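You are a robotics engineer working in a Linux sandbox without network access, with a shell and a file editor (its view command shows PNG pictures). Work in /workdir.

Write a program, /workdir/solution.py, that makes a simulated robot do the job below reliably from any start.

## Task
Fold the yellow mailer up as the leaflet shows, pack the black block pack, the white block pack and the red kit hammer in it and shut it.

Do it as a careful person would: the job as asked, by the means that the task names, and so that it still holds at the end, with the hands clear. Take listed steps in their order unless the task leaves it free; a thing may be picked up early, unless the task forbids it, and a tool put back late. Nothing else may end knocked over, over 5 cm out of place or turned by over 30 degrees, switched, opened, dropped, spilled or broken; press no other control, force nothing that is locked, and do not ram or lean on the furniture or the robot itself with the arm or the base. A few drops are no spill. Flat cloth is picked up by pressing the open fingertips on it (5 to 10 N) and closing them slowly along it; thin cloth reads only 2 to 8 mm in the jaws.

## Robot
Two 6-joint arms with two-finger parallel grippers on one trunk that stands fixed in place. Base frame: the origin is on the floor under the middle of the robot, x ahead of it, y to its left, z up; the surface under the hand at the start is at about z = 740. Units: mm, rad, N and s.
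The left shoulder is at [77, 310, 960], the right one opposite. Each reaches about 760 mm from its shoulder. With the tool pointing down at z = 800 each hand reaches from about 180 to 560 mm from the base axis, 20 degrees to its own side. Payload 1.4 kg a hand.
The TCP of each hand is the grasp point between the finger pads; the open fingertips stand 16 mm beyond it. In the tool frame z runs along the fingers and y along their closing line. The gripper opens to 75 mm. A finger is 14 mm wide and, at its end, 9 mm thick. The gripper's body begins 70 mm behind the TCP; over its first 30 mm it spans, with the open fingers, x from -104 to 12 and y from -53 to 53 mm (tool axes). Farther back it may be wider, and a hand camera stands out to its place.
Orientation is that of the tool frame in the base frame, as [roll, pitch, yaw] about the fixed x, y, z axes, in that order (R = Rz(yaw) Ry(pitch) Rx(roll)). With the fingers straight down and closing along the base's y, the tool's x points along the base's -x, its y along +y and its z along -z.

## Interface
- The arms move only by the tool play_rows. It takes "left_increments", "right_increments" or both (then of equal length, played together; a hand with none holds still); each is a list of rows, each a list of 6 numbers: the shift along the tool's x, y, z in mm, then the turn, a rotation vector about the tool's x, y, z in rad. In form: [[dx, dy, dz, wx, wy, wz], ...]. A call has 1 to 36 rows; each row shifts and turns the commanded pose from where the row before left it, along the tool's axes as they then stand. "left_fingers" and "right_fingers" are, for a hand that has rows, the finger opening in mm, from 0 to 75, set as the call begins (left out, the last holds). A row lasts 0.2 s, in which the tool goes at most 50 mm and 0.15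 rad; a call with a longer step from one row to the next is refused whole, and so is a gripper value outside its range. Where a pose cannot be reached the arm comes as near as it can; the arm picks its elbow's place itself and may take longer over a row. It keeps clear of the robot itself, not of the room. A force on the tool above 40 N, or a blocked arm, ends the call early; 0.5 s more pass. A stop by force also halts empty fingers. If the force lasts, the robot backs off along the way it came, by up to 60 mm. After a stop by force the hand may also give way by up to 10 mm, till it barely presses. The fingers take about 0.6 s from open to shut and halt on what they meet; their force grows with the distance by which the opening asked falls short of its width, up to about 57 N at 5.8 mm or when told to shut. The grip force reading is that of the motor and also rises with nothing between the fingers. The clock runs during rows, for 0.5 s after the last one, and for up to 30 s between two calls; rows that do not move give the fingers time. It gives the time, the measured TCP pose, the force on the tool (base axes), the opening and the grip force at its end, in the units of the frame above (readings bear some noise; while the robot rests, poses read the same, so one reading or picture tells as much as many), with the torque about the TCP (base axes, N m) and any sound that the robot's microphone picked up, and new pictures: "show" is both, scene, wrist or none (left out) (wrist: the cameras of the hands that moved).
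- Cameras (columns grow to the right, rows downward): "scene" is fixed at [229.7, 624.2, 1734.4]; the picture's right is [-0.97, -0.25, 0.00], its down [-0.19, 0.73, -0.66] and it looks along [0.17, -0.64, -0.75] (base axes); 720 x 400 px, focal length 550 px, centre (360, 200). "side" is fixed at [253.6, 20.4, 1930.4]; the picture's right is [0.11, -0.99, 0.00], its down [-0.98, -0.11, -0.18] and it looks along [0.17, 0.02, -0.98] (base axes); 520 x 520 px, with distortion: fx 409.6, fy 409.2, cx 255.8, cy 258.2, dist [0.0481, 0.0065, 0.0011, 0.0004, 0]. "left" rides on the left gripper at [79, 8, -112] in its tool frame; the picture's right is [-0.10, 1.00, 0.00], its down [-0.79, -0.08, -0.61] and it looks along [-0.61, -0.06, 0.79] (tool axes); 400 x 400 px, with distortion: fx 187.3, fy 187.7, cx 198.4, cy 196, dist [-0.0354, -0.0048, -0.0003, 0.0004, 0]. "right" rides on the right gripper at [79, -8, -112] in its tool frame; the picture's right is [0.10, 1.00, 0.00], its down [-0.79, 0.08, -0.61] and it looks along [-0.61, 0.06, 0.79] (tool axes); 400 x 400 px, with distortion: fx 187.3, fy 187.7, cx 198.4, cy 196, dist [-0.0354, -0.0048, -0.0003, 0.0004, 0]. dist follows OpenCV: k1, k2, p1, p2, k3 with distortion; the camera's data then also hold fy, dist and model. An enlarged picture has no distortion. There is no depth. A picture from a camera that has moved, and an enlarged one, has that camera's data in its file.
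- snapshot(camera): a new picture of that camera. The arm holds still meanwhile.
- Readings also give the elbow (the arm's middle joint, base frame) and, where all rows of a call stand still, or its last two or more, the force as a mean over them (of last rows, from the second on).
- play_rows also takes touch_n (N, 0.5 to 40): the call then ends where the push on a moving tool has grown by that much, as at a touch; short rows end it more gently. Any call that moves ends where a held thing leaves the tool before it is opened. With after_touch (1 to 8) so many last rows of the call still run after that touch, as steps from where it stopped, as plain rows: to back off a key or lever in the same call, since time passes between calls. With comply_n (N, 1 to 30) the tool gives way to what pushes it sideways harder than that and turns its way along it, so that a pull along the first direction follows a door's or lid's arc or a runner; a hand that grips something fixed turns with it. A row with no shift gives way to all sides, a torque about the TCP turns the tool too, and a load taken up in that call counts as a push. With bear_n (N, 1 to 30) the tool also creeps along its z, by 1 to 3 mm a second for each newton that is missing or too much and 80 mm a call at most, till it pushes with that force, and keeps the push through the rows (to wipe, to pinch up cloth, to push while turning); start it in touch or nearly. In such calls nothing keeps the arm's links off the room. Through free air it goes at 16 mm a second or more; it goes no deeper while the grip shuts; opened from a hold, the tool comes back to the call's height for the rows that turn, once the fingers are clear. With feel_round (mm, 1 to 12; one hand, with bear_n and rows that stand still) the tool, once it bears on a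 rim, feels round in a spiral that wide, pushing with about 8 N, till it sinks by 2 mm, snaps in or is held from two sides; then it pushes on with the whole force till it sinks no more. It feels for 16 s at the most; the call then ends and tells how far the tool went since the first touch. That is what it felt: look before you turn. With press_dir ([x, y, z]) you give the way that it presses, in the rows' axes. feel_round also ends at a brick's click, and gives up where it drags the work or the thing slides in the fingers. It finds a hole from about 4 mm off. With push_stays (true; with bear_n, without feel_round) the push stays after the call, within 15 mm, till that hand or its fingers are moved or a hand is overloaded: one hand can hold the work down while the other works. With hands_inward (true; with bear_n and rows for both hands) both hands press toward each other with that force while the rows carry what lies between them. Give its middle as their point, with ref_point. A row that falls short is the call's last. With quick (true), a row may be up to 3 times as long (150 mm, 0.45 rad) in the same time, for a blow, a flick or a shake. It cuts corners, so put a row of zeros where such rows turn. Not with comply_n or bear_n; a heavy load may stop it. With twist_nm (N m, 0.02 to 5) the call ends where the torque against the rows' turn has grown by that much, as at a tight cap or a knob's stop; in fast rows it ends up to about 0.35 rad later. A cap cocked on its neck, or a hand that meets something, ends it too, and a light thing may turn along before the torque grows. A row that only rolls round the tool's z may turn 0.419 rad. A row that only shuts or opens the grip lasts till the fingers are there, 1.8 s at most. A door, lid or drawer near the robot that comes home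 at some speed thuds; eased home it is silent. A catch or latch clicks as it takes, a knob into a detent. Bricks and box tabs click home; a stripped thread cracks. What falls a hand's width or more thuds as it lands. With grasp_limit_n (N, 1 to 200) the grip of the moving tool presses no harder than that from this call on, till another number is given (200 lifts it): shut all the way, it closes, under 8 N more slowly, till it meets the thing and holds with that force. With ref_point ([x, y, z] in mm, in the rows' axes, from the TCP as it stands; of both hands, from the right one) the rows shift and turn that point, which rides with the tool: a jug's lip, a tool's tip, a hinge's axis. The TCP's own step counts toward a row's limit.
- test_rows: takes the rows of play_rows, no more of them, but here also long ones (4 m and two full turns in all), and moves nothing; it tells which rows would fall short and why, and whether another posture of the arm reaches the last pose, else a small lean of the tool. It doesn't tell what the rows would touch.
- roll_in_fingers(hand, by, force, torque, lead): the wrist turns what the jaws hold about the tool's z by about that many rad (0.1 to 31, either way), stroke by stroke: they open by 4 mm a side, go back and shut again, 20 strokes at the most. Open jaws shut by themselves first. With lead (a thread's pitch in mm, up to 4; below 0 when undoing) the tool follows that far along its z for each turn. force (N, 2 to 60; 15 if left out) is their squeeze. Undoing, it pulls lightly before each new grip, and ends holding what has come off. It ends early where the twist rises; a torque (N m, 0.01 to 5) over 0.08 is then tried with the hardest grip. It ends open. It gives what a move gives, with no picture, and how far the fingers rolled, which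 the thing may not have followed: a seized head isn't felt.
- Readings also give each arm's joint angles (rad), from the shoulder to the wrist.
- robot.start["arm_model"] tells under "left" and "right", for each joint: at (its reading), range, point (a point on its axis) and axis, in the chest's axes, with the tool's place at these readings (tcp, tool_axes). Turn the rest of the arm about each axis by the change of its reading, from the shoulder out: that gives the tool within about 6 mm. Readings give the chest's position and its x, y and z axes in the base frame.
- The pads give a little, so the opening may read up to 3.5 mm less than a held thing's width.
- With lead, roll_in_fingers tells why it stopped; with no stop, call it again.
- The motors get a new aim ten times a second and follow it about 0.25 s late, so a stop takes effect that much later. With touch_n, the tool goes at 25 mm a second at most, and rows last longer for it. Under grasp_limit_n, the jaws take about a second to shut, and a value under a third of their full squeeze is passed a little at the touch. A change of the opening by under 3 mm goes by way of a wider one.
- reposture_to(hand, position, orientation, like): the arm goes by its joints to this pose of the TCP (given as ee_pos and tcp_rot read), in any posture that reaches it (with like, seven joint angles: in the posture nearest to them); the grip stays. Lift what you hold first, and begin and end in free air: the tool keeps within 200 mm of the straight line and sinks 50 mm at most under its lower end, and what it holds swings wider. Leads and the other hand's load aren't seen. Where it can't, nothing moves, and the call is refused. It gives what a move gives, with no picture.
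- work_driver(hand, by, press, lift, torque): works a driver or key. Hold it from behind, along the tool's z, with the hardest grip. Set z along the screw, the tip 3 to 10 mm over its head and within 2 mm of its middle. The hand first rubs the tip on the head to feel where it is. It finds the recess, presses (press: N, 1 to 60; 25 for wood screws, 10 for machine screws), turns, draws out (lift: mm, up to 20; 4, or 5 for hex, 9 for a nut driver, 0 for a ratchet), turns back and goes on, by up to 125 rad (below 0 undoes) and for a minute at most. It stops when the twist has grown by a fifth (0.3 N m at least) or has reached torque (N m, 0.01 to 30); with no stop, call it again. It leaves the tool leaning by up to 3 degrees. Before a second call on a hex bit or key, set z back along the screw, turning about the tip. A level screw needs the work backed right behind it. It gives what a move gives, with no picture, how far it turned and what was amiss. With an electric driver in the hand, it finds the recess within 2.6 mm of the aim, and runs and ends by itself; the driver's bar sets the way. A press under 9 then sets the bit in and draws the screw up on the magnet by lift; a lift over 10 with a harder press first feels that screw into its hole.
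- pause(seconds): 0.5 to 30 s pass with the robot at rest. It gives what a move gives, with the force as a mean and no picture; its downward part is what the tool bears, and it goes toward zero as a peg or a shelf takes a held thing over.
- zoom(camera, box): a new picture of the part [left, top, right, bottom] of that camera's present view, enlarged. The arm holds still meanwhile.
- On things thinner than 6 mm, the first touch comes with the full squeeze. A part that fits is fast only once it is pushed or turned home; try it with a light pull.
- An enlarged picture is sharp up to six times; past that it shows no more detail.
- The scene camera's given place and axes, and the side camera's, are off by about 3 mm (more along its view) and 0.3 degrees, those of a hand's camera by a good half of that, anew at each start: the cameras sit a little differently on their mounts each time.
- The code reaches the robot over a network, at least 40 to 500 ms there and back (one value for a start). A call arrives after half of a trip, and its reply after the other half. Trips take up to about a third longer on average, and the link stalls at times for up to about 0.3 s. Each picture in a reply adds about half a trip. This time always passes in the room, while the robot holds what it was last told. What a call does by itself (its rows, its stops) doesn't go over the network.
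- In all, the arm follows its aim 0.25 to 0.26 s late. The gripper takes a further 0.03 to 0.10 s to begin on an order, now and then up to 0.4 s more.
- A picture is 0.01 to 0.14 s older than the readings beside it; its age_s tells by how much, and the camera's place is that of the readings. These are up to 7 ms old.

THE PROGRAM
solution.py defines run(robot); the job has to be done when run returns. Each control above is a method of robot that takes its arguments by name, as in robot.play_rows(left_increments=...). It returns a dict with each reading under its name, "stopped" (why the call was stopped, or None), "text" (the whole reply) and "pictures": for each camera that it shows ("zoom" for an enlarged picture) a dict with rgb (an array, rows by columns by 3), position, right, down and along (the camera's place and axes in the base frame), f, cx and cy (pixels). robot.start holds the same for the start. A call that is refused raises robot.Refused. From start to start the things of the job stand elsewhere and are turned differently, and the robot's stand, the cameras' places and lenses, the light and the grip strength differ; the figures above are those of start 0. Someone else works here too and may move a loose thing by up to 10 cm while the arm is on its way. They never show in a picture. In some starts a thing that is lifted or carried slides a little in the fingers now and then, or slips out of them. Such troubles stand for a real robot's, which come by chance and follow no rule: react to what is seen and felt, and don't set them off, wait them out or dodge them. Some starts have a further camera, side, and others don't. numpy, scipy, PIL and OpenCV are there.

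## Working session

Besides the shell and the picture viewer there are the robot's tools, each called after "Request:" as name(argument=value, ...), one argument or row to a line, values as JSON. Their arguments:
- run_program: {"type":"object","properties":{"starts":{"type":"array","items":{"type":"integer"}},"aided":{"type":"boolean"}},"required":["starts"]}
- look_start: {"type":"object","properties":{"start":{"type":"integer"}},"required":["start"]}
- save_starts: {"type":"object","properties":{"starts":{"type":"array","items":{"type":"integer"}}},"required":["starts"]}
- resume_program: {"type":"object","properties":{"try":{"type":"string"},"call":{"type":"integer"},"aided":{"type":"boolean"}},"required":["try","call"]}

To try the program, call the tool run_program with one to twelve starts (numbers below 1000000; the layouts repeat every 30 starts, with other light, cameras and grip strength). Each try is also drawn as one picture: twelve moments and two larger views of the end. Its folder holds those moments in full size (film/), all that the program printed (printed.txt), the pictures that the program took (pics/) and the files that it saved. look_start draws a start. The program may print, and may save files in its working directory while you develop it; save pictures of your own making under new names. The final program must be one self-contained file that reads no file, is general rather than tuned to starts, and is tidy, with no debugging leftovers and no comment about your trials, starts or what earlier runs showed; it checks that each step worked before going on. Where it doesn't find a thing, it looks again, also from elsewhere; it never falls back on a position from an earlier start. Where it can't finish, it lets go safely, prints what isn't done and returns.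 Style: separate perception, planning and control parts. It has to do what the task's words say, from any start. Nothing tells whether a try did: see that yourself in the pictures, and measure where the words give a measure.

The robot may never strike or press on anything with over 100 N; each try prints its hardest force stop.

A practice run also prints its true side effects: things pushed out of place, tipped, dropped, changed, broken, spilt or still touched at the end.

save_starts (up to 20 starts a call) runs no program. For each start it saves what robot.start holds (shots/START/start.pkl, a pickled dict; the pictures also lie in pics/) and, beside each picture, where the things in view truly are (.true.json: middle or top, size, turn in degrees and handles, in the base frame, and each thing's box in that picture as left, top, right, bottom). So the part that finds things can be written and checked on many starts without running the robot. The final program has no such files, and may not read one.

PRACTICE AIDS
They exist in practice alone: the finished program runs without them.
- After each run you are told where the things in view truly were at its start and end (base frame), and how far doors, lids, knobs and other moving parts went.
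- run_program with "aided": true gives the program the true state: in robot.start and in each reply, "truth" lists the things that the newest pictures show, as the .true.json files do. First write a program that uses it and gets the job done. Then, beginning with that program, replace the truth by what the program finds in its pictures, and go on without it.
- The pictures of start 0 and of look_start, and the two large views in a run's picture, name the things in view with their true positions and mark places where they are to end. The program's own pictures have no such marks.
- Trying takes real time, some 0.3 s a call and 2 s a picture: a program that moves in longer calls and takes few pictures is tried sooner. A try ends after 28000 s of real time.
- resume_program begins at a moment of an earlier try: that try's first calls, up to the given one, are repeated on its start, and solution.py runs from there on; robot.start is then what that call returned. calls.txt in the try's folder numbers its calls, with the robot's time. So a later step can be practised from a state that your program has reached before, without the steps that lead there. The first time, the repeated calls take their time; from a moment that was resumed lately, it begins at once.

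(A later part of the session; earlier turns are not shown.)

```bash
cd /workdir/dev; cat p5_moves.py
```

```text
# ---------------------------------------------------------------- planning: the moves that fold card

SETTING = 12
ON_CARD = (0.5, 6.5)
BACK_EAR = "left back ear"
LID_REACH = TUCK_REACH = 42


def pressing(force, point):
    return wrench((0, 0, -force), point)


def jaws(panel, reach, along, lean, side, camera):
    """Fingertips at `reach` from a crease and `along` it, lying in a plane that stands `lean` degrees off `panel`.

    The fingers point at the crease, slanted by `side` toward its +y; `camera` is the sign of the camera's y."""
    return panel @ frame(rot_y(-lean), (reach, along, 0)) @ frame(rot_z(-side) @ pointing((-1, 0, 0), (0, camera, 0)))


def span(angles, name, along, side, camera, lean, hold=0, press=14, play=5):
    """Lift a flap off the table: one fingertip pins the card behind the crease, the other takes the flap's edge."""
    crease = crease_frames(angles)[name]
    outward = crease[:3, 0]
    edge = PANELS[name].length + play
    opening = min(75, edge - 1)
    start = jaws(crease, edge - opening / 2, along, 88, side, camera)
    heel = apply(crease, (edge - opening - 9 + play / 2, along, 1.6))
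    middle = start[:3, 3]
    touch = ("table", *PANELS)

    def turned(degrees):
        return hinge(heel, crease[:3, 1], -degrees) @ start

    up = dict(angles, **{name: lean})
    swing = [Way(turned(a), pressing(press, heel), dict(angles, **{name: a})) for a in np.linspace(4, lean, 12)]
    free = shifted(turned(lean), 5 * (UP - outward))
    return [
        Step("over", [Way(shifted(start, z * UP), angles=angles) for z in (60, 11)], opening, touch=touch),
        Step("press", [Way(start), Way(start, pressing(press, middle))], opening, pace=3, touch=touch),
        Step("close", [Way(start, pressing(press, middle))], 0, 70, grip=15, touch=touch, rows=9, holds=(edge - 24, 80)),
        Step("span", swing, None, 70, touch=touch, hold=hold),
        Step("open", [Way(turned(lean), pressing(2, heel), up), Way(free)], 75, touch=touch),
        Step("away", [Way(shifted(turned(0.7 * lean), 60 * UP), angles=dict(angles, **{name: set_angle(lean)}))], 75,
             pace=20, touch=touch),
    ]


def seize(angles, name, to, depth, along, side, camera, grips=(200,), press=0, least=26):
    """Pinch a raised flap with jaws that stand at the angle `to`; as they shut, the flap rises to that angle."""
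    crease = crease_frames(dict(angles, **{name: 0}))[name]
    length = PANELS[name].length
    rest = angles[name]
    touch = ("table", name, PANELS[name].parent)

    def width(angle):
        return depth * np.tan(np.radians(to - angle)) + CARD

    def pose(angle, offset):
        edge = crease @ frame(origin=(length * cos(angle), 0, length * sin(angle)))
        return jaws(edge @ frame(rot_y(-to), rot_y(-to) @ (0, 0, offset - CARD / 2)), -depth, along, 0, side, camera)

    opening = min(75, max(least, width(rest) + 14))
    start = pose(rest, width(rest) / 2)
    load = pressing(press, apply(crease, (0, along, 0)))
    steps = [Step("over", [Way(backed(start, depth + d), angles=angles) for d in (20, 4)], opening, touch=touch),
             Step("down", [Way(start)], opening, pace=5, touch=touch),
             Step("close", [Way(start, load)], 0, width(rest), grip=12, touch=touch, rows=5)]
    marks = np.linspace(rest, to, len(grips) + 1)
    for grip, low, high in zip(grips, marks, marks[1:]):
        ways = [Way(pose(a, width(a) / 2), load, dict(angles, **{name: a})) for a in np.linspace(low, high, 6)]
        steps.append(Step("squeeze", ways, 0, width(high), grip=grip, touch=touch))
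    steps[-1].holds = (0.5, 12)
    return steps


def swing(name, course, reach, along, side, camera, loads, touch=()):
    """Carry a pinched panel through a course of crease angles."""
    ways = [Way(jaws(crease_frames(angles)[name], reach, along, 0, side, camera), load, angles)
            for angles, load in zip(course, loads)]
    return Step("swing", ways, None, 3, touch=(name, *touch), holds=(0.5, 12))


def let_go(way, opening, distance=55, touch=()):
    return [Step("let go", [Way(way.pose, angles=way.angles)], opening, touch=touch, rows=2),
            Step("away", [Way(backed(way.pose, distance))], opening, pace=15, touch=touch)]


def course(angles, names, marks, stride=6):
    """Crease angles from mark to mark, in small strides."""
    marks = np.array(marks, float).reshape(len(marks), -1)
    rows = [marks[0]]
    for a, b in zip(marks, marks[1:]):
        rows += list(np.linspace(a, b, int(np.ceil(abs(b - a).max() / stride)) + 1)[1:])
    return [dict(angles, **dict(zip(names, row))) for row in rows]


def holding(angles, kept, names):
    """The moments that hold these creases at their angles."""
    frames = crease_frames(angles)
    return wrench(moment=sum(-frames[n][:3, 1] * crease_moment(n, angles[n], kept.get(n, 0)) for n in names))


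def swing_back_wall(marks, angles, side, kept=0, stride=6):
    """Carry the back wall by its pinched left ear past marks of the wall's and the ear's angles."""
    def load(state):
        press = np.interp(crease_moment("back", state["back"], kept), (0, 270, 400, 440), (1, 2, 6, 9))
        return holding(state, {"back": kept}, ("back",)) + wrench((-0.2 * press, 0, -press), (66.5, 106, 0))

    states = course(angles, ("back", BACK_EAR), marks, stride)
    return swing(BACK_EAR, states, 45, -52, side, 1, [load(state) for state in states])


def seize_back_wall(angles, side):
    """The steps that pinch the back wall's left ear, and the wall's and the ear's angles then."""
    to = max(angles[BACK_EAR] + 3, np.interp(angles["back"], (0, 30), (52, 35)))
    return seize(angles, BACK_EAR, to, PANELS[BACK_EAR].length - 45, -52, side, 1), (angles["back"], to)


def lift_back_wall(angles, side):
    """Bend the back wall up part of the way, which makes the blank shorter, but so far that the lid cannot tip it over."""
    steps, start = seize_back_wall(angles, side)
    if angles["back"] > 31:
        return steps
    return steps + [swing_back_wall([start, (35, 35), (90, 24)], angles, side),
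                    swing_back_wall([(90, 24), (44, 38)], angles, side, kept=43)]


def raise_back_wall(angles, side):
    """Swing the back wall far over by its left ear, so that it springs back to nearly upright."""
    steps, start = seize_back_wall(angles, side)
    marks = [(30, 35), (60, 15), (90, 0), (115, -15), (135, -32), (148, -45)]
    further = swing_back_wall([(148, -45), (154, -45)], angles, side, stride=2)
    for way in further.ways:
        way.load = pressing(3, (66.5, 106, 0))
    return steps + [swing_back_wall([start] + [mark for mark in marks if mark[0] > start[0] + 12], angles, side), further,
                    Step("ease", further.ways[::-1], None, 3, pace=6, touch=further.touch),
                    swing_back_wall([(142, -40), (120, -22), (92, -8)], angles, side, kept=86, stride=10)]


def lean_on_wall(angles, rotation, along=-45, force=18, reach=56):
    """Press on the back wall while the other hand holds it folded over, and let go of it again."""
    def way(back, push):
        state = dict(angles, back=back, lid=min(0, 1.8 * (150 - back)))
        panel = crease_frames(state)["back"]
        load = wrench(push * np.array([-sin(11), 0, -cos(11)]), apply(panel, (reach, along, 0)))
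        return Way(fingertip_on(panel, reach, along, rotation), load, state)

    start, touch = way(138, 0).pose, ("back", "lid")
    lean = [way(back, push) for back, push in zip(np.linspace(142, 158, 5), np.linspace(8, force, 5))]
    return [Step("over", [Way(backed(start, d), angles=dict(angles, back=140)) for d in (60, 12)], 0, touch=touch),
            Step("touch", [way(140, 5), lean[0]], 0, pace=4, touch=touch),
            Step("lean", lean[1:], 0, pace=4, touch=touch, hold=SETTING),
            Step("off", [way(150, 8), way(142, 2), Way(start), Way(backed(start, 70))], 0, pace=6, touch=touch)]


def raise_front_wall(angles, along, side, camera, to=88, depth=24):
    """Swing the front wall far over, so that it springs back to nearly upright."""
    over = course(angles, ("front",), [to, 152])
    back = course(angles, ("front",), [152, 88], 10)[1:]
    reach = PANELS["front"].length - depth

    def load(state, kept):
        press = np.interp(crease_moment("front", state["front"], kept), (0, 270, 440), (1, 4, 9))
        return holding(state, {"front": kept}, ("front",)) + pressing(press, (-66.5, -along, 0))

    grips = (20, 32, 200) if to - angles["front"] > 50 else (200,)
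    there, home = (swing("front", part, reach, along, side, camera, [load(state, kept) for state in part])
                   for part, kept in ((over, 0), (back, 86)))
    there.hold = SETTING
    return seize(angles, "front", to, depth, along, side, camera, grips) + [there, home]


def stand_up(angles, name, along, side, camera, press, depth=17):
    """Pinch a flap that stands a little off the table and fold it past upright; it ends held at its ease."""
    states = course(angles, (name,), [68, 102]) + course(angles, (name,), [102, 60], 14)[1:]
    foot = apply(crease_frames(angles)[name], (0, along, 0))
    loads = [holding(state, {name: 0 if i < 7 else 50}, (name,)) + pressing(press, foot) for i, state in enumerate(states)]
    return seize(angles, name, 68, depth, along, side, camera, (24, 200), press=press) + [
        swing(name, states, PANELS[name].length - depth, along, side, camera, loads)]


def pinch(angles, name, reach, along, side, camera, opening=36):
    """Take hold of a panel that stands free."""
    pose = jaws(crease_frames(angles)[name], reach, along, 0, side, camera)
    return [Step("over", [Way(backed(pose, 70), angles=angles), Way(backed(pose, 35))], opening),
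            Step("down", [Way(pose)], opening, pace=7, touch=(name,)),
            Step("close", [Way(pose)], 0, 3, grip=200, touch=(name,), rows=6, holds=ON_CARD)]


def hold_front_wall(angles, hand, to, side=32):
    """Pinch the front wall near one end and set it upright, so that the hand can hold and carry the box."""
    states, s = course(angles, ("front",), [angles["front"], to + 0.01]), SIGN[hand]
    grip = (47, -58 * s, side * s, -s)
    return pinch(angles, "front", *grip) + [swing("front", states, *grip, [NO_LOAD] * len(states))]


def drag(shift, rotation, force=9):
    """Slide the flat blank over the table under the shut fingertips."""
    start, touch = frame(rotation, (0, 0, 3)), ("table", *PANELS)
    end = shifted(start, shift + min(0.3 * np.linalg.norm(shift), 18) * unit(shift))

    def way(pose, press, pull=0):
        return Way(pose, wrench(pull * unit(shift) - press * UP, pose[:3, 3]))

    return [Step("over", [Way(shifted(start, z * UP)) for z in (60, 10)], 0, touch=touch),
            Step("press", [Way(start), way(start, force)], 0, pace=3, touch=touch),
            Step("drag", [way(pose, force, 0.4 * force) for pose in (start, end)], 0, pace=8, touch=touch),
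            Step("off", [way(end, force / 2), Way(end), Way(shifted(end, 50 * UP))], 0, touch=touch)]


def fingertip_on(panel, reach, along, rotation, middle=0, half=8):
    """The pose in which a fingertip, turned so, touches a panel's underside at this point.

    The tip lies within `half` of `middle` on the closing line: by default it is that of the shut fingers."""
    normal = panel[:3, 2]
    support = abs(normal @ rotation) @ (7, half, 0)
    return frame(rotation, apply(panel, (reach, along, -CARD / 2)) - support * normal - middle * rotation[:, 1])


def leaning(toward, tilt, roll):
    """A hand that leans by `tilt` toward a heading; with no roll its camera is on the upper side."""
    return rot_z(toward) @ rot_y(tilt) @ DOWN @ rot_z(roll)


def push_way(state, name, reach, along, rotation, moments=None, middle=0, half=8):
    """A fingertip on a panel's underside that puts these moments on creases, as far as its friction lets it."""
    frames = crease_frames(state)
    panel = frames[name]
    pose = fingertip_on(panel, reach, along, rotation, middle, half)
    if not moments:
        return Way(pose, angles=state)
    point = apply(panel, (reach, along, 0))
    normal, slide = moments[name] / reach * panel[:3, 2], np.zeros(3)
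    for other, moment in moments.items():
        if other != name:
            lever = np.cross(point - frames[other][:3, 3], frames[other][:3, 1])
            flat = lever - lever @ panel[:3, 2] * panel[:3, 2]
            slide += flat * (moment - lever @ normal) / (flat @ flat + 100)
    slide *= min(1, 0.65 * np.linalg.norm(normal) / (np.linalg.norm(slide) + 1e-9))
    return Way(pose, wrench(normal + slide, point), state)


def between(first, last, share):
    return leaning(*(first + np.subtract(last, first) * np.clip(share, 0, 1)))


def push_round(angles, name, first, last, most, reach, along, hold=0):
    """Push an ear or a wing round with the shut fingers, and ease off as it springs back."""
    kept, rest = (0.654 if hold else 0.557) * most - 7, angles.get(name, 0)
    along = np.copysign(along, PANELS[name].corners[:, 1].mean())

    def way(angle, kept=None):
        moments = None if kept is None else {name: crease_moment(name, angle, kept)}
        if moments:
            moments[PANELS[name].parent] = 25
        return push_way(dict(angles, **{name: angle}), name, reach, along, between(first, last, angle / most), moments)

    start, end = shifted(way(rest).pose, -23 * crease_frames(angles)[name][:3, 2]), way(kept - 17).pose
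    there = Step("push", [way(a, rest) for a in np.linspace(rest, most, 18)], 0, touch=(name,))
    there.hold = hold
    beside = shifted(start, 26 * crease_frames(angles)[name][:3, 0])
    return [Step("over", [Way(backed(beside, 60), angles=angles), Way(backed(beside, 30)), Way(beside), Way(start)], 0), there,
            Step("back", [way(a, kept) for a in np.linspace(most, kept, 6)], 0, touch=(name,)),
            Step("away", [Way(end), Way(backed(end, 70))], 0, pace=15, touch=(name,))]


def crease_tuck(angles, along, side, camera, most, lid, to=28, depth=38):
    """Pinch the tuck and bend it over, leaning the lid back meanwhile."""
    reach = PANELS["tuck"].length - depth
    over = course(angles, ("tuck", "lid"), [(to, angles.get("lid", 0)), (most, lid)])
    kept = set_angle(most) + 8
    back = course(angles, ("tuck", "lid"), [(most, lid), (kept, 0)], 10)[1:]

    def load(state, kept):
        frames = crease_frames(state)
        push = (crease_moment("lid", state["lid"]) - crease_moment("tuck", state["tuck"], kept)) / PANELS["lid"].length
        return holding(state, {"tuck": kept}, ("tuck",)) + wrench(push * frames["lid"][:3, 2], frames["tuck"][:3, 3])

    there, home = (swing("tuck", part, reach, along, side, camera, [load(state, k) for state in part], ("lid",))
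                   for part, k in ((over, 0), (back, kept)))
    there.hold = SETTING
    return (seize(angles, "tuck", to, depth, along, side, camera, least=60) + [there, home]
            + let_go(home.ways[-1], 40, depth + 15, ("tuck",)))


def fold_wing(angles, side, lean, pitch, along, most=126, reach=44, opening=66):
    """Push a wing of the lid round with one finger, then squeeze it flat against the lid, so that it stays upright.

    The lid gives way at first, and must be back up when the wing nears the rim."""
    s, name = SIDES[side], f"{side} wing"
    rest, lid = angles.get(name, 0), angles.get("lid", 0)
    touch = (name, "lid")

    def way(angle, pushing=True):
        give = np.interp(angle - rest, (0, 15, 45, 80, 105), (6, 24, 20, 4, 0)) if pushing and rest < 30 else 0
        rotation = rot_y(-pitch * np.clip(1 - angle / 110, 0, 1)) @ rot_x(-s * lean) @ DOWN @ rot_z(90 * s)
        state = dict(angles, lid=lid + give, **{name: angle})
        moments = {name: crease_moment(name, angle, rest), "lid": 5 * give} if pushing else None
        way = push_way(state, name, reach, -s * along, rotation, moments, -np.sign(rotation[0, 1]) * (opening / 2 + 4), 4)
        way.angles = dict(state, lid=lid + give / 2)
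        return way

    start = shifted(way(rest, False).pose, -19 * crease_frames(angles)[name][:3, 2])
    there = [way(a) for a in np.linspace(rest, most, 20)]
    beside = shifted(start, 26 * crease_frames(angles)[name][:3, 0])
    end = there[-1].pose
    shut = shifted(end, (crease_frames(angles)["lid"][0, 3] - 3 - end[0, 3], 0, 0))
    free = shifted(end, (0, s * 45, 0))
    return [Step("over", [Way(backed(beside, 40), angles=angles), Way(backed(beside, 20)), Way(beside), Way(start)], opening),
            Step("push", there, opening, touch=touch),
            Step("squeeze", [Way(shut, angles=dict(angles, **{name: 175}))], 0, 6, grip=200, pace=6, touch=touch, rows=7),
            Step("open", [Way(end, angles=there[-1].angles)], opening, pace=6, touch=touch),
            Step("away", [Way(free, angles=dict(angles, **{name: 95})), Way(backed(free, 30))], opening, touch=touch)]


def tipping(side, degrees=11):
    """The turn that lifts one side's flap off the table."""
    return hinge((0, -SIDES[side] * 108, 0), (SIDES[side], 0, 0), degrees)


def roll_wall(angles, side, flat_tilt, tilt, along, low=50):
    """Push a side flap up and over the ears from below, then straddle it and squeeze its tabs into their slots."""
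    s = SIDES[side]
    names = [f"{side} {part}" for part in ("outer", "top", "inner")]
    touch = (*names, f"{side} front ear", f"{side} back ear")

    def way(outer, top, inner, lean, opening, pushing=1.0):
        state = dict(angles, **dict(zip(names, (outer, top, inner))))
        frames = crease_frames(state)
        panel = frames[names[2]]
        rotation = rot_x(-s * lean) @ rot_y(-np.interp(outer, (15, 70), (flat_tilt, tilt))) @ DOWN
        reach = np.interp(outer + top + inner, (30, 70, 200, 270), (55, 52, 52, 45))
        point = apply(panel, (reach, -s * along, 0))
        arms = [np.cross(point - frames[n][:3, 3], (s, 0, 0))[1:] for n in names[::2]]
        moments = -np.interp(outer, (0, 80, 90), (50, 170, 290)), -np.interp(top, (0, 14), (0, 140))
        force = np.r_[0, np.linalg.lstsq(np.array(arms), moments, rcond=0.2)[0]]
        pose = fingertip_on(panel, reach, -s * along, rotation, -s * (opening / 2 + 4), 4)
        return Way(pose, wrench(pushing * force, point), state)

    def stretch(name, first, last, count, **options):
        return Step(name, [way(*row) for row in np.linspace(first, last, count + 1)[1:]], last[4], touch=touch, slack=20, **options)

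    marks = [(20, 5, 4, low, 0, 1), (54, 7, 7, 23, 0, 1), (71, 7, 7, 23, 75, 1), (90, 12, 12, 23, 75, 1),
             (90, 45, 14, 23, 75, 1), (90, 78, 14, 23, 75, 1), (90, 86, 44, 10, 75, 1),
             (90, 88, 60, 4, 50, 0.6), (90, 90, 74, 0, 27, 0.3), (90, 90, 90, 0, 8, 0)]
    under = way(*marks[0]).pose
    under = shifted(under, (0, 0, 36 - under[2, 3]))
    squeeze = stretch("squeeze", marks[-2], marks[-1], 3, grip=200, rows=9)
    squeeze.fingers = 0
    return [Step("over", [Way(shifted(under, (0, s * 48, z)), angles=angles) for z in (40, 0)], 0),
            Step("under", [Way(under)], 0, touch=touch),
            *(stretch("roll", a, b, 1 + (a[4] == b[4]) * int(sum(b[:3]) - sum(a[:3])) // 7) for a, b in zip(marks, marks[1:-1])),
            squeeze, *seat_tabs(squeeze.ways[-1].pose, touch)]


def seat_tabs(pose, touch):
    """Hold a double wall lightly and let the fingers slide down it, so that they take its tabs into their slots."""
    high, low, load = shifted(pose, 5 * UP), shifted(pose, -8 * UP), wrench((3, 0, -21), pose[:3, 3])
    return [Step("again", [Way(pose), Way(high)], 13, touch=touch, rows=3),
            Step("grip", [Way(high)], 0, 8, grip=12, touch=touch, rows=6, holds=(6, 14)),
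            Step("seat", [Way(high, load / 2), Way(low, load)], None, 8, pace=4, touch=touch),
            Step("ease", [Way(low)], None, 8, touch=touch),
            Step("let go", [Way(pose)], 36, touch=touch, rows=2),
            Step("away", [Way(backed(pose, d)) for d in (40, 80)], 36, pace=15, touch=touch)]


def latch_wall(angles, side, tilt, along):
    """Straddle a rolled wall whose tabs have not gone home, squeeze it and seat them."""
    pose = frame(rot_y(-tilt) @ DOWN, (along, SIDES[side] * 105, 27))
    touch = [f"{side} {part}" for part in ("outer", "top", "inner", "front ear", "back ear")]
    return [Step("over", [Way(backed(pose, d), angles=angles) for d in (85, 60)], 50, touch=touch),
            Step("down", [Way(pose)], 50, pace=7, touch=touch, slack=20),
            Step("squeeze", [Way(pose)], 0, 8, grip=200, touch=touch, rows=7), *seat_tabs(pose, touch)]


def press_on(angles, point, rotation, opening, force, touch=("table", *PANELS)):
    """Set the fingertips down on a point and press."""
    pose = frame(rotation, np.add(point, (0, 0, abs(rotation[2]) @ (7, opening / 2 + 8, 0))))
    return [Step("over", [Way(shifted(pose, z * UP), angles=angles) for z in (60, 12)], opening, touch=touch),
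            Step("press", [Way(pose), Way(pose, pressing(force, point))], opening, pace=3, touch=touch)]


def closing_forces(state, rest):
    """The forces on the tuck and on the lid that hold both at their angles and leave the box where it is."""
    frames = crease_frames(state)
    push = (crease_moment("tuck", state["tuck"], rest) + 40) / TUCK_REACH
    missing = 125 + 2.6 * state["lid"] - push * (TUCK_REACH + PANELS["lid"].length * cos(state["tuck"]))
    on_tuck, on_lid = push * frames["tuck"][:3, 2], max(3, missing / LID_REACH) * frames["lid"][:3, 2]
    drag = np.clip((on_tuck + on_lid)[0], 0, 0.3 * np.linalg.norm(on_lid))
    return on_tuck, on_lid + drag * frames["lid"][:3, 0]


def tuck_course(angles, most=114):
    """The lid's and the tuck's angles while the tuck is folded under, and while it goes in."""
    names = ("lid", "tuck")
    return (course(angles, names, [(44, angles["tuck"] + 24), (48, 95), (50, most)], 5),
            course(angles, names, [(50, most), (68, most)], 3)[1:])


def push_tuck(angles, first, last, along):
    """Bring the lid down by its tuck, fold the tuck under with the shut fingers and lead it in behind the front wall."""
    lid, rest = angles["lid"], angles["tuck"]

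    def way(state, force=(0, 0, 0)):
        rotation = between(first, last, (state["tuck"] + state["lid"] - 50) / 120)
        pose = fingertip_on(crease_frames(state)["tuck"], TUCK_REACH, along, rotation)
        return Way(pose, wrench(force, pose[:3, 3]), state)

    fold, enter = tuck_course(angles)
    lower = course(angles, ("lid", "tuck"), [(lid, rest), (lid + 8, rest + 14), (44, rest + 24)], 5)
    start, end = way(dict(angles, tuck=rest - 20)).pose, way(dict(enter[-1], tuck=100)).pose
    down = [way(state, -UP * np.interp(state["lid"] - lid, (0, 10, 20, 32), (0, 1.6, 2.3, 3.4))) for state in lower]
    return [Step("over", [Way(shifted(start, 35 * UP), angles=angles), Way(start)], 0),
            Step("lower", down, 0, touch=("tuck",)),
            Step("fold", [way(state, closing_forces(state, rest)[0]) for state in fold], 0, touch=("tuck",)),
            Step("enter", [way(state, closing_forces(state, rest)[0]) for state in enter], 0, touch=("tuck", "front")),
            Step("away", [Way(backed(shifted(end, (-x, 0, 4)), d), angles=dict(enter[-1], tuck=103))
                          for x, d in ((0, 0), (10, 15), (10, 60))], 0, touch=("tuck",))]


def steady_lid(angles, rotation, along):
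    """Hold the box by its lid, and lower the lid, while the other hand works on the tuck."""
    def way(state, force=None):
        pose = fingertip_on(crease_frames(state)["lid"], LID_REACH, along, rotation)
        return Way(pose, wrench(closing_forces(state, angles["tuck"])[1] if force is None else force, pose[:3, 3]), state)

    fold, enter = tuck_course(angles)
    start = way(fold[0], (0, 0, 0))
    normal = crease_frames(fold[0])["lid"][:3, 2]
    return [Step("over", [Way(shifted(start.pose, -d * normal), angles=fold[0]) for d in (50, 10)], 0, touch=("lid",)),
            Step("press", [start, way(fold[0], (-0.7, 0, -2.5))], 0, pace=3, touch=("lid",)),
            Step("fold", [way(state) for state in fold], 0, touch=("lid",)),
            Step("enter", [way(state) for state in enter], 0, touch=("lid",)),
            Step("away", [way(enter[-1], (-1.5, 0, -9))] * 3, 0, touch=("lid",))]


def press_lid(angles, rotation, along, reach=112, force=8):
    """Press the lid shut and keep it down until its crease has set."""
    def way(lid, push):
        state = dict(angles, lid=lid, tuck=np.interp(lid, (62, 90), (106, 90)))
        panel = crease_frames(state)["lid"]
        return Way(fingertip_on(panel, reach, along, rotation), pressing(push, apply(panel, (reach, along, 0))), state)

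    start, end = way(angles["lid"] - 8, 0).pose, way(90, 0).pose
    down = Step("shut", [way(lid, 4) for lid in np.linspace(angles["lid"], 90, 8)] + [way(90, force)], 0, pace=6, touch=("lid", "tuck"))
    down.hold = SETTING
    return [Step("over", [Way(shifted(start, 40 * UP), angles=angles), Way(start)], 0), down,
            Step("away", [Way(end), Way(shifted(end, 70 * UP))], 0, pace=6, touch=("lid", "tuck"))]


def right_back_wall(angles, side, rotation, reach=34, along=60):
    """Nudge the back wall upright by a wing of the lid, so that its ears no longer prop up the side wall's rim."""
    name = f"{side} wing"

    def way(back, bend):
        state = dict(angles, back=back, lid=angles.get("lid", 0) + bend, **{name: angles.get(name, 0) + bend})
        return push_way(state, name, reach, -SIDES[side] * along, rotation, {name: 3 * max(bend, 0)})

    sagged = min(angles["back"], 82)
    start = shifted(way(sagged, 0).pose, -19 * crease_frames(dict(angles, back=sagged))[name][:3, 2])
    beside = shifted(start, (0, SIDES[side] * 40, 0))
    return [Step("over", [Way(backed(beside, 30), angles=dict(angles, back=sagged)), Way(beside), Way(start)], 0),
            Step("nudge", [way(sagged, 0), way(88, 4), way(88, 14), way(88, 0)], 0, pace=6, touch=(name,)),
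            Step("away", [Way(way(78, -4).pose), Way(beside), Way(backed(beside, 30))], 0, pace=15, touch=(name,))]


def press_rim(angles, side, tilt, along, force=20):
    """Press a double wall down by its rim, so that its tabs click home."""
    point = (along, SIDES[side] * 101, 75)
    touch = [f"{side} {part}" for part in ("outer", "top", "inner", "front ear", "back ear")]
    steps = press_on(angles, point, rot_y(-tilt) @ DOWN, 0, force, touch)
    steps[0].ways[0].pose = backed(steps[0].ways[1].pose, 25)
    on = steps[1].ways[0].pose
    return steps + [Step("off", [Way(on), Way(backed(on, 35))], 0, pace=6, touch=touch)]


# ---------------------------------------------------------------- planning: the moves that pack

def grip_on(item, pitch, flip, lean=0):
    """The fingertips' pose in an item's frame when they hold it low down, leaning by `pitch` along it."""
    rotation = rot_x(lean) @ rot_z(180 * flip) @ rot_y(-pitch) @ DOWN
    lowest = abs(rotation[2]) @ (7, item.width / 2 + 8, 0)
    return frame(rotation, (item.grip_at + 6 * rotation[0, 2], 0, lowest + 1))


def item_balls(item, pose):
    """Spheres along an item's outline."""
    return moved_balls(pose, np.c_[item.outline + (0, 0, 11), np.full(len(item.outline), 2)])


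def pick_up(item, pose, pitch, flip, lean):
    """Lift an item; the fingertips are set down lightly on what it lies on."""
    grip, opening = pose @ grip_on(item, pitch, flip, lean), min(75, item.width + 24)
    touch, holds = ("table", "floor", "clutter"), (item.width - 6, item.width + 5)
    low = Way(grip, pressing(2, grip[:3, 3]))
    return [Step("over", [Way(shifted(grip, 60 * UP))], opening, touch=touch),
            Step("down", [Way(shifted(grip, 25 * UP)), Way(grip), low], opening, pace=6, touch=touch, slack=13),
            Step("close", [low], 0, item.width, grip=35, touch=touch, rows=7, holds=holds),
            Step("lift", [Way(shifted(grip, z * UP)) for z in (0, 15, 60)], None, item.width, touch=touch, holds=holds)]


def put_down(item, grip):
    """Lower an item into the box until the fingertips are at `grip`, and let it go."""
    opening, touch, holds = max(26, item.width + 8), ("table", "floor"), (item.width - 6, item.width + 5)
    high = shifted(grip, (102 - grip[2, 3]) * UP)
    return [Step("over", [Way(high)], None, item.width, touch=touch, holds=holds),
            Step("down", [Way(blend(grip, high, share)) for share in (0.7, 0.4, 0.15)] + [Way(grip, pressing(1, grip[:3, 3]))],
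                 None, item.width, pace=7, touch=touch, slack=25),
            Step("open", [Way(grip)], opening, touch=touch, rows=3),
            Step("away", [Way(blend(grip, high, share)) for share in (0.3, 1)], opening, touch=touch)]


def pull_nearer(item, pose, way_round, tilt, roll, distance):
    """Hook two fingers behind an item that lies too far off, and pull it across its length."""
    toward = np.array([0, way_round, 0])
    behind = item.width / 2 + 15 + 14 * np.tan(np.radians(tilt))
    start = pose @ frame(leaning(90 * way_round, tilt, roll), (item.grip_at, -way_round * behind, 4 + 7 * sin(tilt)))
    end, touch = shifted(start, (distance + 8) * pose[:3, :3] @ toward), ("table", "clutter")
    clear = shifted(end, -10 * pose[:3, :3] @ toward)
    return [Step("over", [Way(shifted(start, 50 * UP))], 40, touch=touch),
            Step("down", [Way(start)], 40, pace=6, touch=touch),
            Step("pull", [Way(blend(start, end, share)) for share in (0.3, 0.6, 1)], 40, pace=6, touch=touch),
            Step("away", [Way(clear), Way(shifted(clear, 50 * UP))], 40, touch=touch)]
```

```bash
cd /workdir/dev; cat p8_job.py p9_run.py
```

```text
# ---------------------------------------------------------------- the job

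class Unfinished(Exception):
    """A part of the job that could not be done."""


class Job(Bench):
    """The leaflet's steps, then the packing, then the lid. Each step is measured, and tried again if it falls short."""

    post = None

    def stages(self):
        return {
            "finding the mailer": self.survey,
            "bringing the blank into reach": self.fetch_blank,
            "folding up the front wall": self.fold_front_wall,
            "folding up the back wall": self.fold_back_wall,
            **{f"folding the {side} ears in": partial(self.fold_ears, side) for side in ("right", "left")},
            **{f"rolling the {side} wall into its slots": partial(self.fold_flap, side) for side in ("left", "right")},
            **{"packing the " + name: partial(self.pack, name) for name in ITEMS},
            "folding the lid's wings and tuck": self.fold_lid,
            "shutting the lid": self.shut,
        }

    def achieve(self, done, action, hand, tries=6):
        """Act until the goal is met; `hand` looks at the outcome each time."""
        for _ in range(tries):
            if done():
                return
            try:
                action()
                self.look(hand)
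            except Trouble as trouble:
                self.recover(trouble, hand)
        if not done():
            raise Unfinished(f"{tries} tries fell short")

    def recover(self, trouble, hand):
        print("Trouble:", trouble)
        self.withdraw()
        try:
            self.look(hand, 3)
        except Trouble:
            self.park(hand)
            self.look(OTHER[hand], 3)

    def fold(self, name, least, action, hand):
        self.achieve(lambda: self.angles[name] >= least, action, hand)

    def rooms_at(self, place, work, carrier=None):
        """The room left to the card on its way to a place, and to the hands in their work there."""
        grip = self.stance(carrier).pose if carrier else None
        margins = [margin for hand, angles, steps in work
                   for margin in self.room(hand).changed(place=place, arm=NO_BALLS, angles=angles).margins(steps)]
        return [room for room, *_ in margins] + [self.room(carrier or "right").sliding(place, grip, self.carrying_tilt)]

    def best_place(self, seeds, work, carrier=None, strides=(16, 16, 4)):
        """A place near one of the seeds where the card stands free and there is room for the hands' work."""
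        def score(*values):
            astray = np.linalg.norm((np.array(seeds) - values) * (1, 0.5, 5), axis=1).min()
            return min(soft_least(self.rooms_at(table_place(*values), work, carrier)), 4) - 0.04 * astray

        return table_place(*search(score, seeds, strides, 4, rounds=3)[0])

    def survey(self):
        """Find the blank, learn the arms' errors from pictures of it, and map what else is on the table."""
        views = list(self.first_views)
        for hand, stations in (("right", (15, -30)), ("left", (15, 45))):
            for swing in stations:
                self.arms.glide(hand, [station(hand, swing, 320, 1030, 18)])
                views.append(self.arms.snapshot(hand))
            self.arms.glide(hand, [PARK[hand]])
        self.sight.find_blank(views, 240, 60)
        over_board = views[-2:]
        self.clutter = Clutter(views, self.place)
        for hand in ("right", "left"):
            for pose in varied_views(self.room(hand), self.mounts[hand], 13):
                with suppress(Trouble):
                    views.append(self.picture_from(hand, pose))
                    self.sight.learn(views[-1])
            self.park(hand)
        self.sight.anchor()
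        for view in views:
            self.sight.aim_camera(view)
        self.clutter = Clutter(views, self.place)
        for name, item in ITEMS.items():
            self.lying[name] = max((item.find(view, BOARD, (470, 200), 230) for view in over_board), key=lambda found: found[1])[0]

    def span_ear(self, angles, side=-15):
        return span(dict(angles, **{BACK_EAR: 0}), BACK_EAR, -35, side, 1, 62)

    def stand_ear(self, angles, side=-15):
        return stand_up(angles, BACK_EAR, -28, side, 1, 0.5, 20)

    def wall_work(self):
        """The main steps of folding both walls, for judging a place."""
        flat = dict(self.angles, **{BACK_EAR: 45, "back": min(self.angles["back"], 38)})
        lifted, stood, raised = (dict(flat, front=angle) for angle in (16, 48, 84))
        return [("right", flat, span(dict(flat, front=0), "front", 30, -15, -1, 42)[1:4]),
                ("right", lifted, stand_up(lifted, "front", 30, 15, 1, 3)),
                ("left", stood, raise_front_wall(stood, -50, 35, -1)[1:-1]),
                ("left", raised, raise_back_wall(raised, 22)[1:-2])]

    def fetch_blank(self):
        """Bring the blank to where the left hand can swing both walls: by a fingertip first, then by an ear."""
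        def ear_work():
            raised = dict(self.angles, **{BACK_EAR: 26})
            return [("right", self.angles, self.span_ear(self.angles)), ("right", raised, self.stand_ear(raised))]

        def lift_ear():
            if min(self.rooms_at(self.place, ear_work())[:-1]) < 4:
                yaw = heading(self.place)
                target = self.best_place([(*self.place[:2, 3], yaw), (335, -255, yaw)], ear_work(), strides=(16, 16, 0))
                shift = apply(inverse(self.place), target[:3, 3])
                self.attempt("right", lambda tilt: drag(shift, self.place[:3, :3].T @ rot_y(-tilt) @ DOWN), [(0,)], (5,))
                self.sight.place = target
                self.look("right")
            self.attempt("right", partial(self.span_ear, self.angles), [(-15,)], (6,))

        def carry_by_ear():
            self.attempt("right", partial(self.stand_ear, self.angles), [(-15,)], (8,))
            target = self.best_place(WALL_PLACES, self.wall_work(), "right")
            if min(self.rooms_at(target, self.wall_work(), "right")) < 0:
                ready = dict(self.angles, **{BACK_EAR: 48})
                target = self.best_place([(340, -250, 16), (325, -230, 10)], [("left", ready, lift_back_wall(ready, 20))], "right")
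            self.carry("right", target)
            self.release("right")
            self.expect({BACK_EAR: 49})
            self.park("right")

        def carry_by_wall():
            self.attempt("left", partial(lift_back_wall, self.angles), [(20,)], (6,), 6)
            self.carry("left", self.best_place(WALL_PLACES, self.wall_work(), "left"))
            self.release("left")
            self.expect({"back": 36, BACK_EAR: 39})

        def in_reach():
            return min(self.rooms_at(self.place, self.wall_work())[:-1]) > -4

        self.fold(BACK_EAR, 14, lift_ear, "right")
        self.fold(BACK_EAR, 36, carry_by_ear, "left")
        self.achieve(in_reach, carry_by_wall, "left")

    def fold_front_wall(self):
        def lift():
            self.park("left")
            self.attempt("right", lambda along, side: span(dict(self.angles, front=0), "front", along, side, -1, 42, 5), [(45, -15)], (5, 6))
            self.expect({"front": 18})

        def stand():
            self.park("left")
            self.attempt("right", lambda along, side: stand_up(self.angles, "front", along, side, 1, 3), [(45, 15)], (5, 6))
            self.release("right")
            self.expect({"front": 49})
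            self.park("right")

        def swing_over():
            self.attempt("left", lambda along, side: raise_front_wall(self.angles, along, side, -1), [(-50, 35)], (6, 5), 6)
            self.release("left")
            self.expect({"front": 86, "left front ear": -13, "right front ear": -13})

        self.fold("front", 9, lift, "right")
        self.fold("front", 36, stand, "left")
        self.fold("front", 72, swing_over, "left")

    def fold_back_wall(self):
        def swing_over():
            angles = self.angles
            steps = self.plan(self.room("left").changed(arm=NO_BALLS), partial(raise_back_wall, angles), [(22,)], (2,), -2)
            *there, further, ease, home = steps
            right = self.room("right").changed(arm=swept("left", self.place, there))
            pin = self.plan(right, lambda u, v, *lean: staying(press_on(angles, (u, v, CARD), leaning(*lean), 50, 9), there),
                            [(0, -215, -138, 20, 0)], (10, 10, 16, 8, 20))
            self.perform("right", pin[:-1])
            self.perform("left", there)
            self.lift_off("right")
            folded = self.angles
            over, touch, lean, off = self.plan(self.room("right"), lambda *lean: lean_on_wall(folded, leaning(*lean)),
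                                               [(-110, 20, roll) for roll in (0, 90, -90, 180)], (16, 8, 20), 6)
            self.perform("right", [over, touch])
            self.play(right=lean, left=further)
            self.play(right=off, left=ease)
            self.expect({"lid": 0})
            self.park("right")
            self.perform("left", [home], approach=False)
            self.release("left")
            self.expect({"back": 89, "lid": 0, "right back ear": -22})
            self.worked.update(("left wing", "right wing"))

        self.fold("back", 77, swing_over, "left")

    def take_to(self, holder, seed, work, to):
        """Have a hand hold the box at a place near the seed that suits the other hand's work."""
        if self.holder != holder or self.post != seed:
            self.hold(holder, to)
            self.move_box(self.best_place([seed], work(), holder))
            self.post = seed
            self.look(OTHER[holder])

    def hold_for(self, side):
        """Have the other hand hold the box while this side is worked on, at a place that suits the next flap to roll."""
        flap = "right" if self.sight.locked else "left"

        def work():
            ready = dict(self.angles, **{f"{flap} {end} ear": 85 for end in ("front", "back")})
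            held = hold_front_wall(ready, OTHER[flap], 88)[-1].ways[-1].pose
            return [(flap, ready, roll_wall(ready, flap, 0, 24, -8)),
                    (OTHER[flap], ready, [Step("tip", [Way(held), Way(tipping(flap) @ held)], None, 3, touch=("front",))])]

        self.take_to(OTHER[side], FLAP_PLACES[flap], work, 88 if flap == "left" else 91)

    def fold_ears(self, side):
        s = SIGN[side]

        def push(name):
            def steps(a, b, c, d, e, f):
                return push_round(self.angles, name, (s * a, b, s * c), (s * d, e, s * f), most, 48, 24, SETTING)

            self.hold_for(side)
            most = 146 if "back" in name or self.angles[name] > 50 else 138
            self.attempt(side, steps, EAR_SEEDS[PANELS[name].parent], (16, 8, 20) * 2, 6)
            self.expect({name: 84, "back": self.angles["back"] - 6 * ("back" in name)})

        for name in (f"{side} front ear", f"{side} back ear"):
            self.fold(name, 76, partial(push, name), side)

    def fold_flap(self, side):
        """Roll one side's flap over its ears, and press the tabs home."""
        s = SIGN[side]
        flap = [f"{side} {part}" for part in ("outer", "top", "inner")]
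        self.arms.heard = ""

        def right_wall(least):
            if self.angles["back"] < least:
                self.attempt(side, lambda a, b, c: right_back_wall(self.angles, side, leaning(s * a, b, s * c)),
                             [(90, 43, 70), (98, 80, 80)], (16, 8, 20), 3)
                self.expect({"back": 86})

        def roll():
            self.hold_for(side)
            self.fold_ears(side)
            right_wall(86)
            steps = self.plan(self.room(side), partial(roll_wall, self.angles, side), [(0, 24, -8)], (0, 4, 0), 3)
            with self.tilted(tipping(side)):
                self.perform(side, steps[:2])
            self.perform(side, steps[2:], approach=False)
            listen()

        def latch():
            self.hold_for(side)
            right_wall(87)
            for move in (latch_wall, press_rim):
                if not listen():
                    self.attempt(side, lambda tilt: move(self.angles, side, tilt, -10), [(26,)], (4,), 3)
            listen()

        def listen():
            if self.arms.heard.count("click") >= 2:
                locked = {f"{side} front ear": 90, f"{side} back ear": 90, **dict(zip(flap, (90, 84, 96)))}
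                self.expect(locked)
                self.sight.locked = self.sight.locked | set(locked)
            return flap[0] in self.sight.locked

        def rolled():
            return self.angles[flap[0]] > 75 and sum(self.angles[name] for name in flap) > 240

        self.achieve(listen, lambda: latch() if rolled() else roll(), side)

    def pack(self, name):
        """Pick an item up with the left hand and lay it in the box."""
        item = ITEMS[name]

        def slot(flip, item=item):
            return item.slot @ frame(rot_z(180 * flip))

        def laying(pitch, flip, item=item):
            return put_down(item, slot(flip, item) @ grip_on(item, pitch, flip))

        def make_way():
            if self.holder:
                work = [("left", self.angles, laying(30, 0, other)) for other in ITEMS.values()]
                clear = min(-90, *(pose[1, 3] - 220 for pose in self.lying.values()))
                self.move_box(self.best_place([(380, clear, -18)], work, self.holder, (12, 4, 4)))
                self.park(self.holder)
                self.park("right")
                self.look("left")

        def fetch():
            pose = self.spot(name)
            local = inverse(self.place) @ pose
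            others = [item_balls(ITEMS[other], self.lying[other]) for other in ITEMS if other != name]
            room = self.room("left").changed(things=np.vstack(others))
            (pitch, flip, lean), margin = search(lambda *grip: room.score(pick_up(item, local, *grip) + laying(*grip[:2])),
                                                 [(pitch, flip, 0) for pitch in (18, 31) for flip in (0, 1)], (3, 0, 2), 5)
            steps = pick_up(item, local, pitch, flip, lean)
            if min(room.reach(self.place @ step.ways[0].pose) for step in steps) < 4:
                way_round = np.sign(pose[:2, 1] @ ((60, 300) - pose[:2, 3]))
                self.perform("left", self.plan(room, lambda *lean: pull_nearer(item, local, way_round, *lean, 40), [(34, 180)], (4, 15), 5))
                return None
            self.perform("left", self.plan(room, lambda: steps + laying(pitch, flip), [()], ())[:1])
            again, fit = item.find(self.arms.snapshot("left"), BOARD, pose[:2, 3], 40)
            if fit < 0.6 * item.sure or abs((inverse(pose) @ again)[1, 3]) > 7 or abs(sin(heading(again) - heading(pose))) > 0.2:
                return None
            self.perform("left", steps[1:], approach=False)
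            return pitch, flip

        def lay(pitch, flip):
            grip = grip_on(item, pitch, flip)
            over = self.place @ laying(pitch, flip)[0].ways[0].pose
            self.go("left", over, cargo=item_balls(item, inverse(grip)))
            self.perform("left", laying(pitch, flip), approach=False)

        def transfer():
            make_way()
            grip = fetch()
            if grip:
                lay(*grip)
                self.lying[name] = self.place @ slot(grip[1])

        def packed():
            if np.linalg.norm((self.lying[name] - self.place)[:2, 3]) > 100:
                return False
            level = TABLE + item.slot[2, 3]
            pose, fit = item.find(self.view_over((*self.place[:2, 3], level)), level, self.place[:2, 3], 80)
            return fit > 0.7 * item.sure and (abs(apply(inverse(self.place) @ pose, item.outline)[:, :2]) < (68, 102)).all()

        self.achieve(packed, transfer, "left")

    def fold_lid(self):
        def wing_steps(angles, side, lean=70, pitch=0):
            return fold_wing(angles, side, lean, pitch, 65)

        def hold(side):
            self.take_to(OTHER[side], (400, -90, 0), lambda: [(side, self.angles, wing_steps(self.angles, side, 64))], 91)

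        def wing(side):
            hold(side)
            self.attempt(side, partial(wing_steps, self.angles, side), [(70, 0), (59, 2)], (8, 10), 3)

        def tuck():
            hold("left")
            to = max(28, self.angles["tuck"] + 6)
            self.attempt("left", lambda side: crease_tuck(self.angles, 65, side, 1, 88, -10, to), [(-30,)], (6,), 4)

        for side in ("right", "left"):
            self.fold(f"{side} wing", 88, partial(wing, side), side)
        self.fold("tuck", 42, tuck, "left")

    def shut(self):
        def lead_in():
            if self.holder:
                self.move_box(table_place(395, -95, 0))
                self.park(self.holder)
                self.look("left")
            angles = dict(self.angles, back=90.5)
            left = self.plan(self.room("left").changed(arm=NO_BALLS), lambda *lean: push_tuck(angles, lean[:3], lean[3:], 0),
                             [(104, 43, -110, 160, 30, -80)], (16, 8, 20) * 2, 5)
            right = self.plan(self.room("right").changed(arm=swept("left", self.place, left[2:])),
                              lambda *lean: steady_lid(angles, leaning(*lean), 0), [(-82, 47, -80), (-74, 37, 0)], (16, 8, 20), 6)
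            self.perform("left", left[:1])
            self.steer("left", lambda state: -UP, (-0.5, 3), left=left[1])
            self.perform("right", right[:2])
            extra = 0
            for index in (2, 3):
                extra = self.steer("right", lambda state: crease_frames(state)["lid"][:3, 2], (-2, 4), extra, left=left[index], right=right[index])
            self.play(left=left[4], right=right[4])
            self.lift_off("right")
            self.park("right")

        def press():
            self.attempt("left", lambda *lean: press_lid(self.angles, leaning(*lean), 0), [(130, 25, 90), (130, 25, -90)], (16, 8, 20), 6)

        self.fold("lid", 58, lead_in, "left")
        self.fold("lid", 86, press, "left")


FLAP_PLACES = {"left": (400, -255, -10), "right": (400, -150, -10)}
WALL_PLACES = [(410, -260, 28), (410, -290, 28), (405, -235, 28)]
EAR_SEEDS = {"front": [(110, 20, 15, 74, 30, 0), (116, 46, 240, 74, 45, 180), (100, 30, 180, 90, 45, 180), (100, 5, 0, 74, 30, 0)],
             "back": [(100, 42, 95, 110, 72, 90), (88, 24, 68, 118, 72, 90), (110, 41, 75, 118, 56, 90), (116, 34, 30, 174, 18, 80)]}


def run(robot):
    job = Job(robot)
    stages = job.stages()
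    try:
        for name, stage in list(stages.items()):
            stage()
            del stages[name]
    except (Trouble, Unfinished) as reason:
        print(f"Stopped: {reason}. Not done: {', '.join(stages)}.")
    job.withdraw()
```

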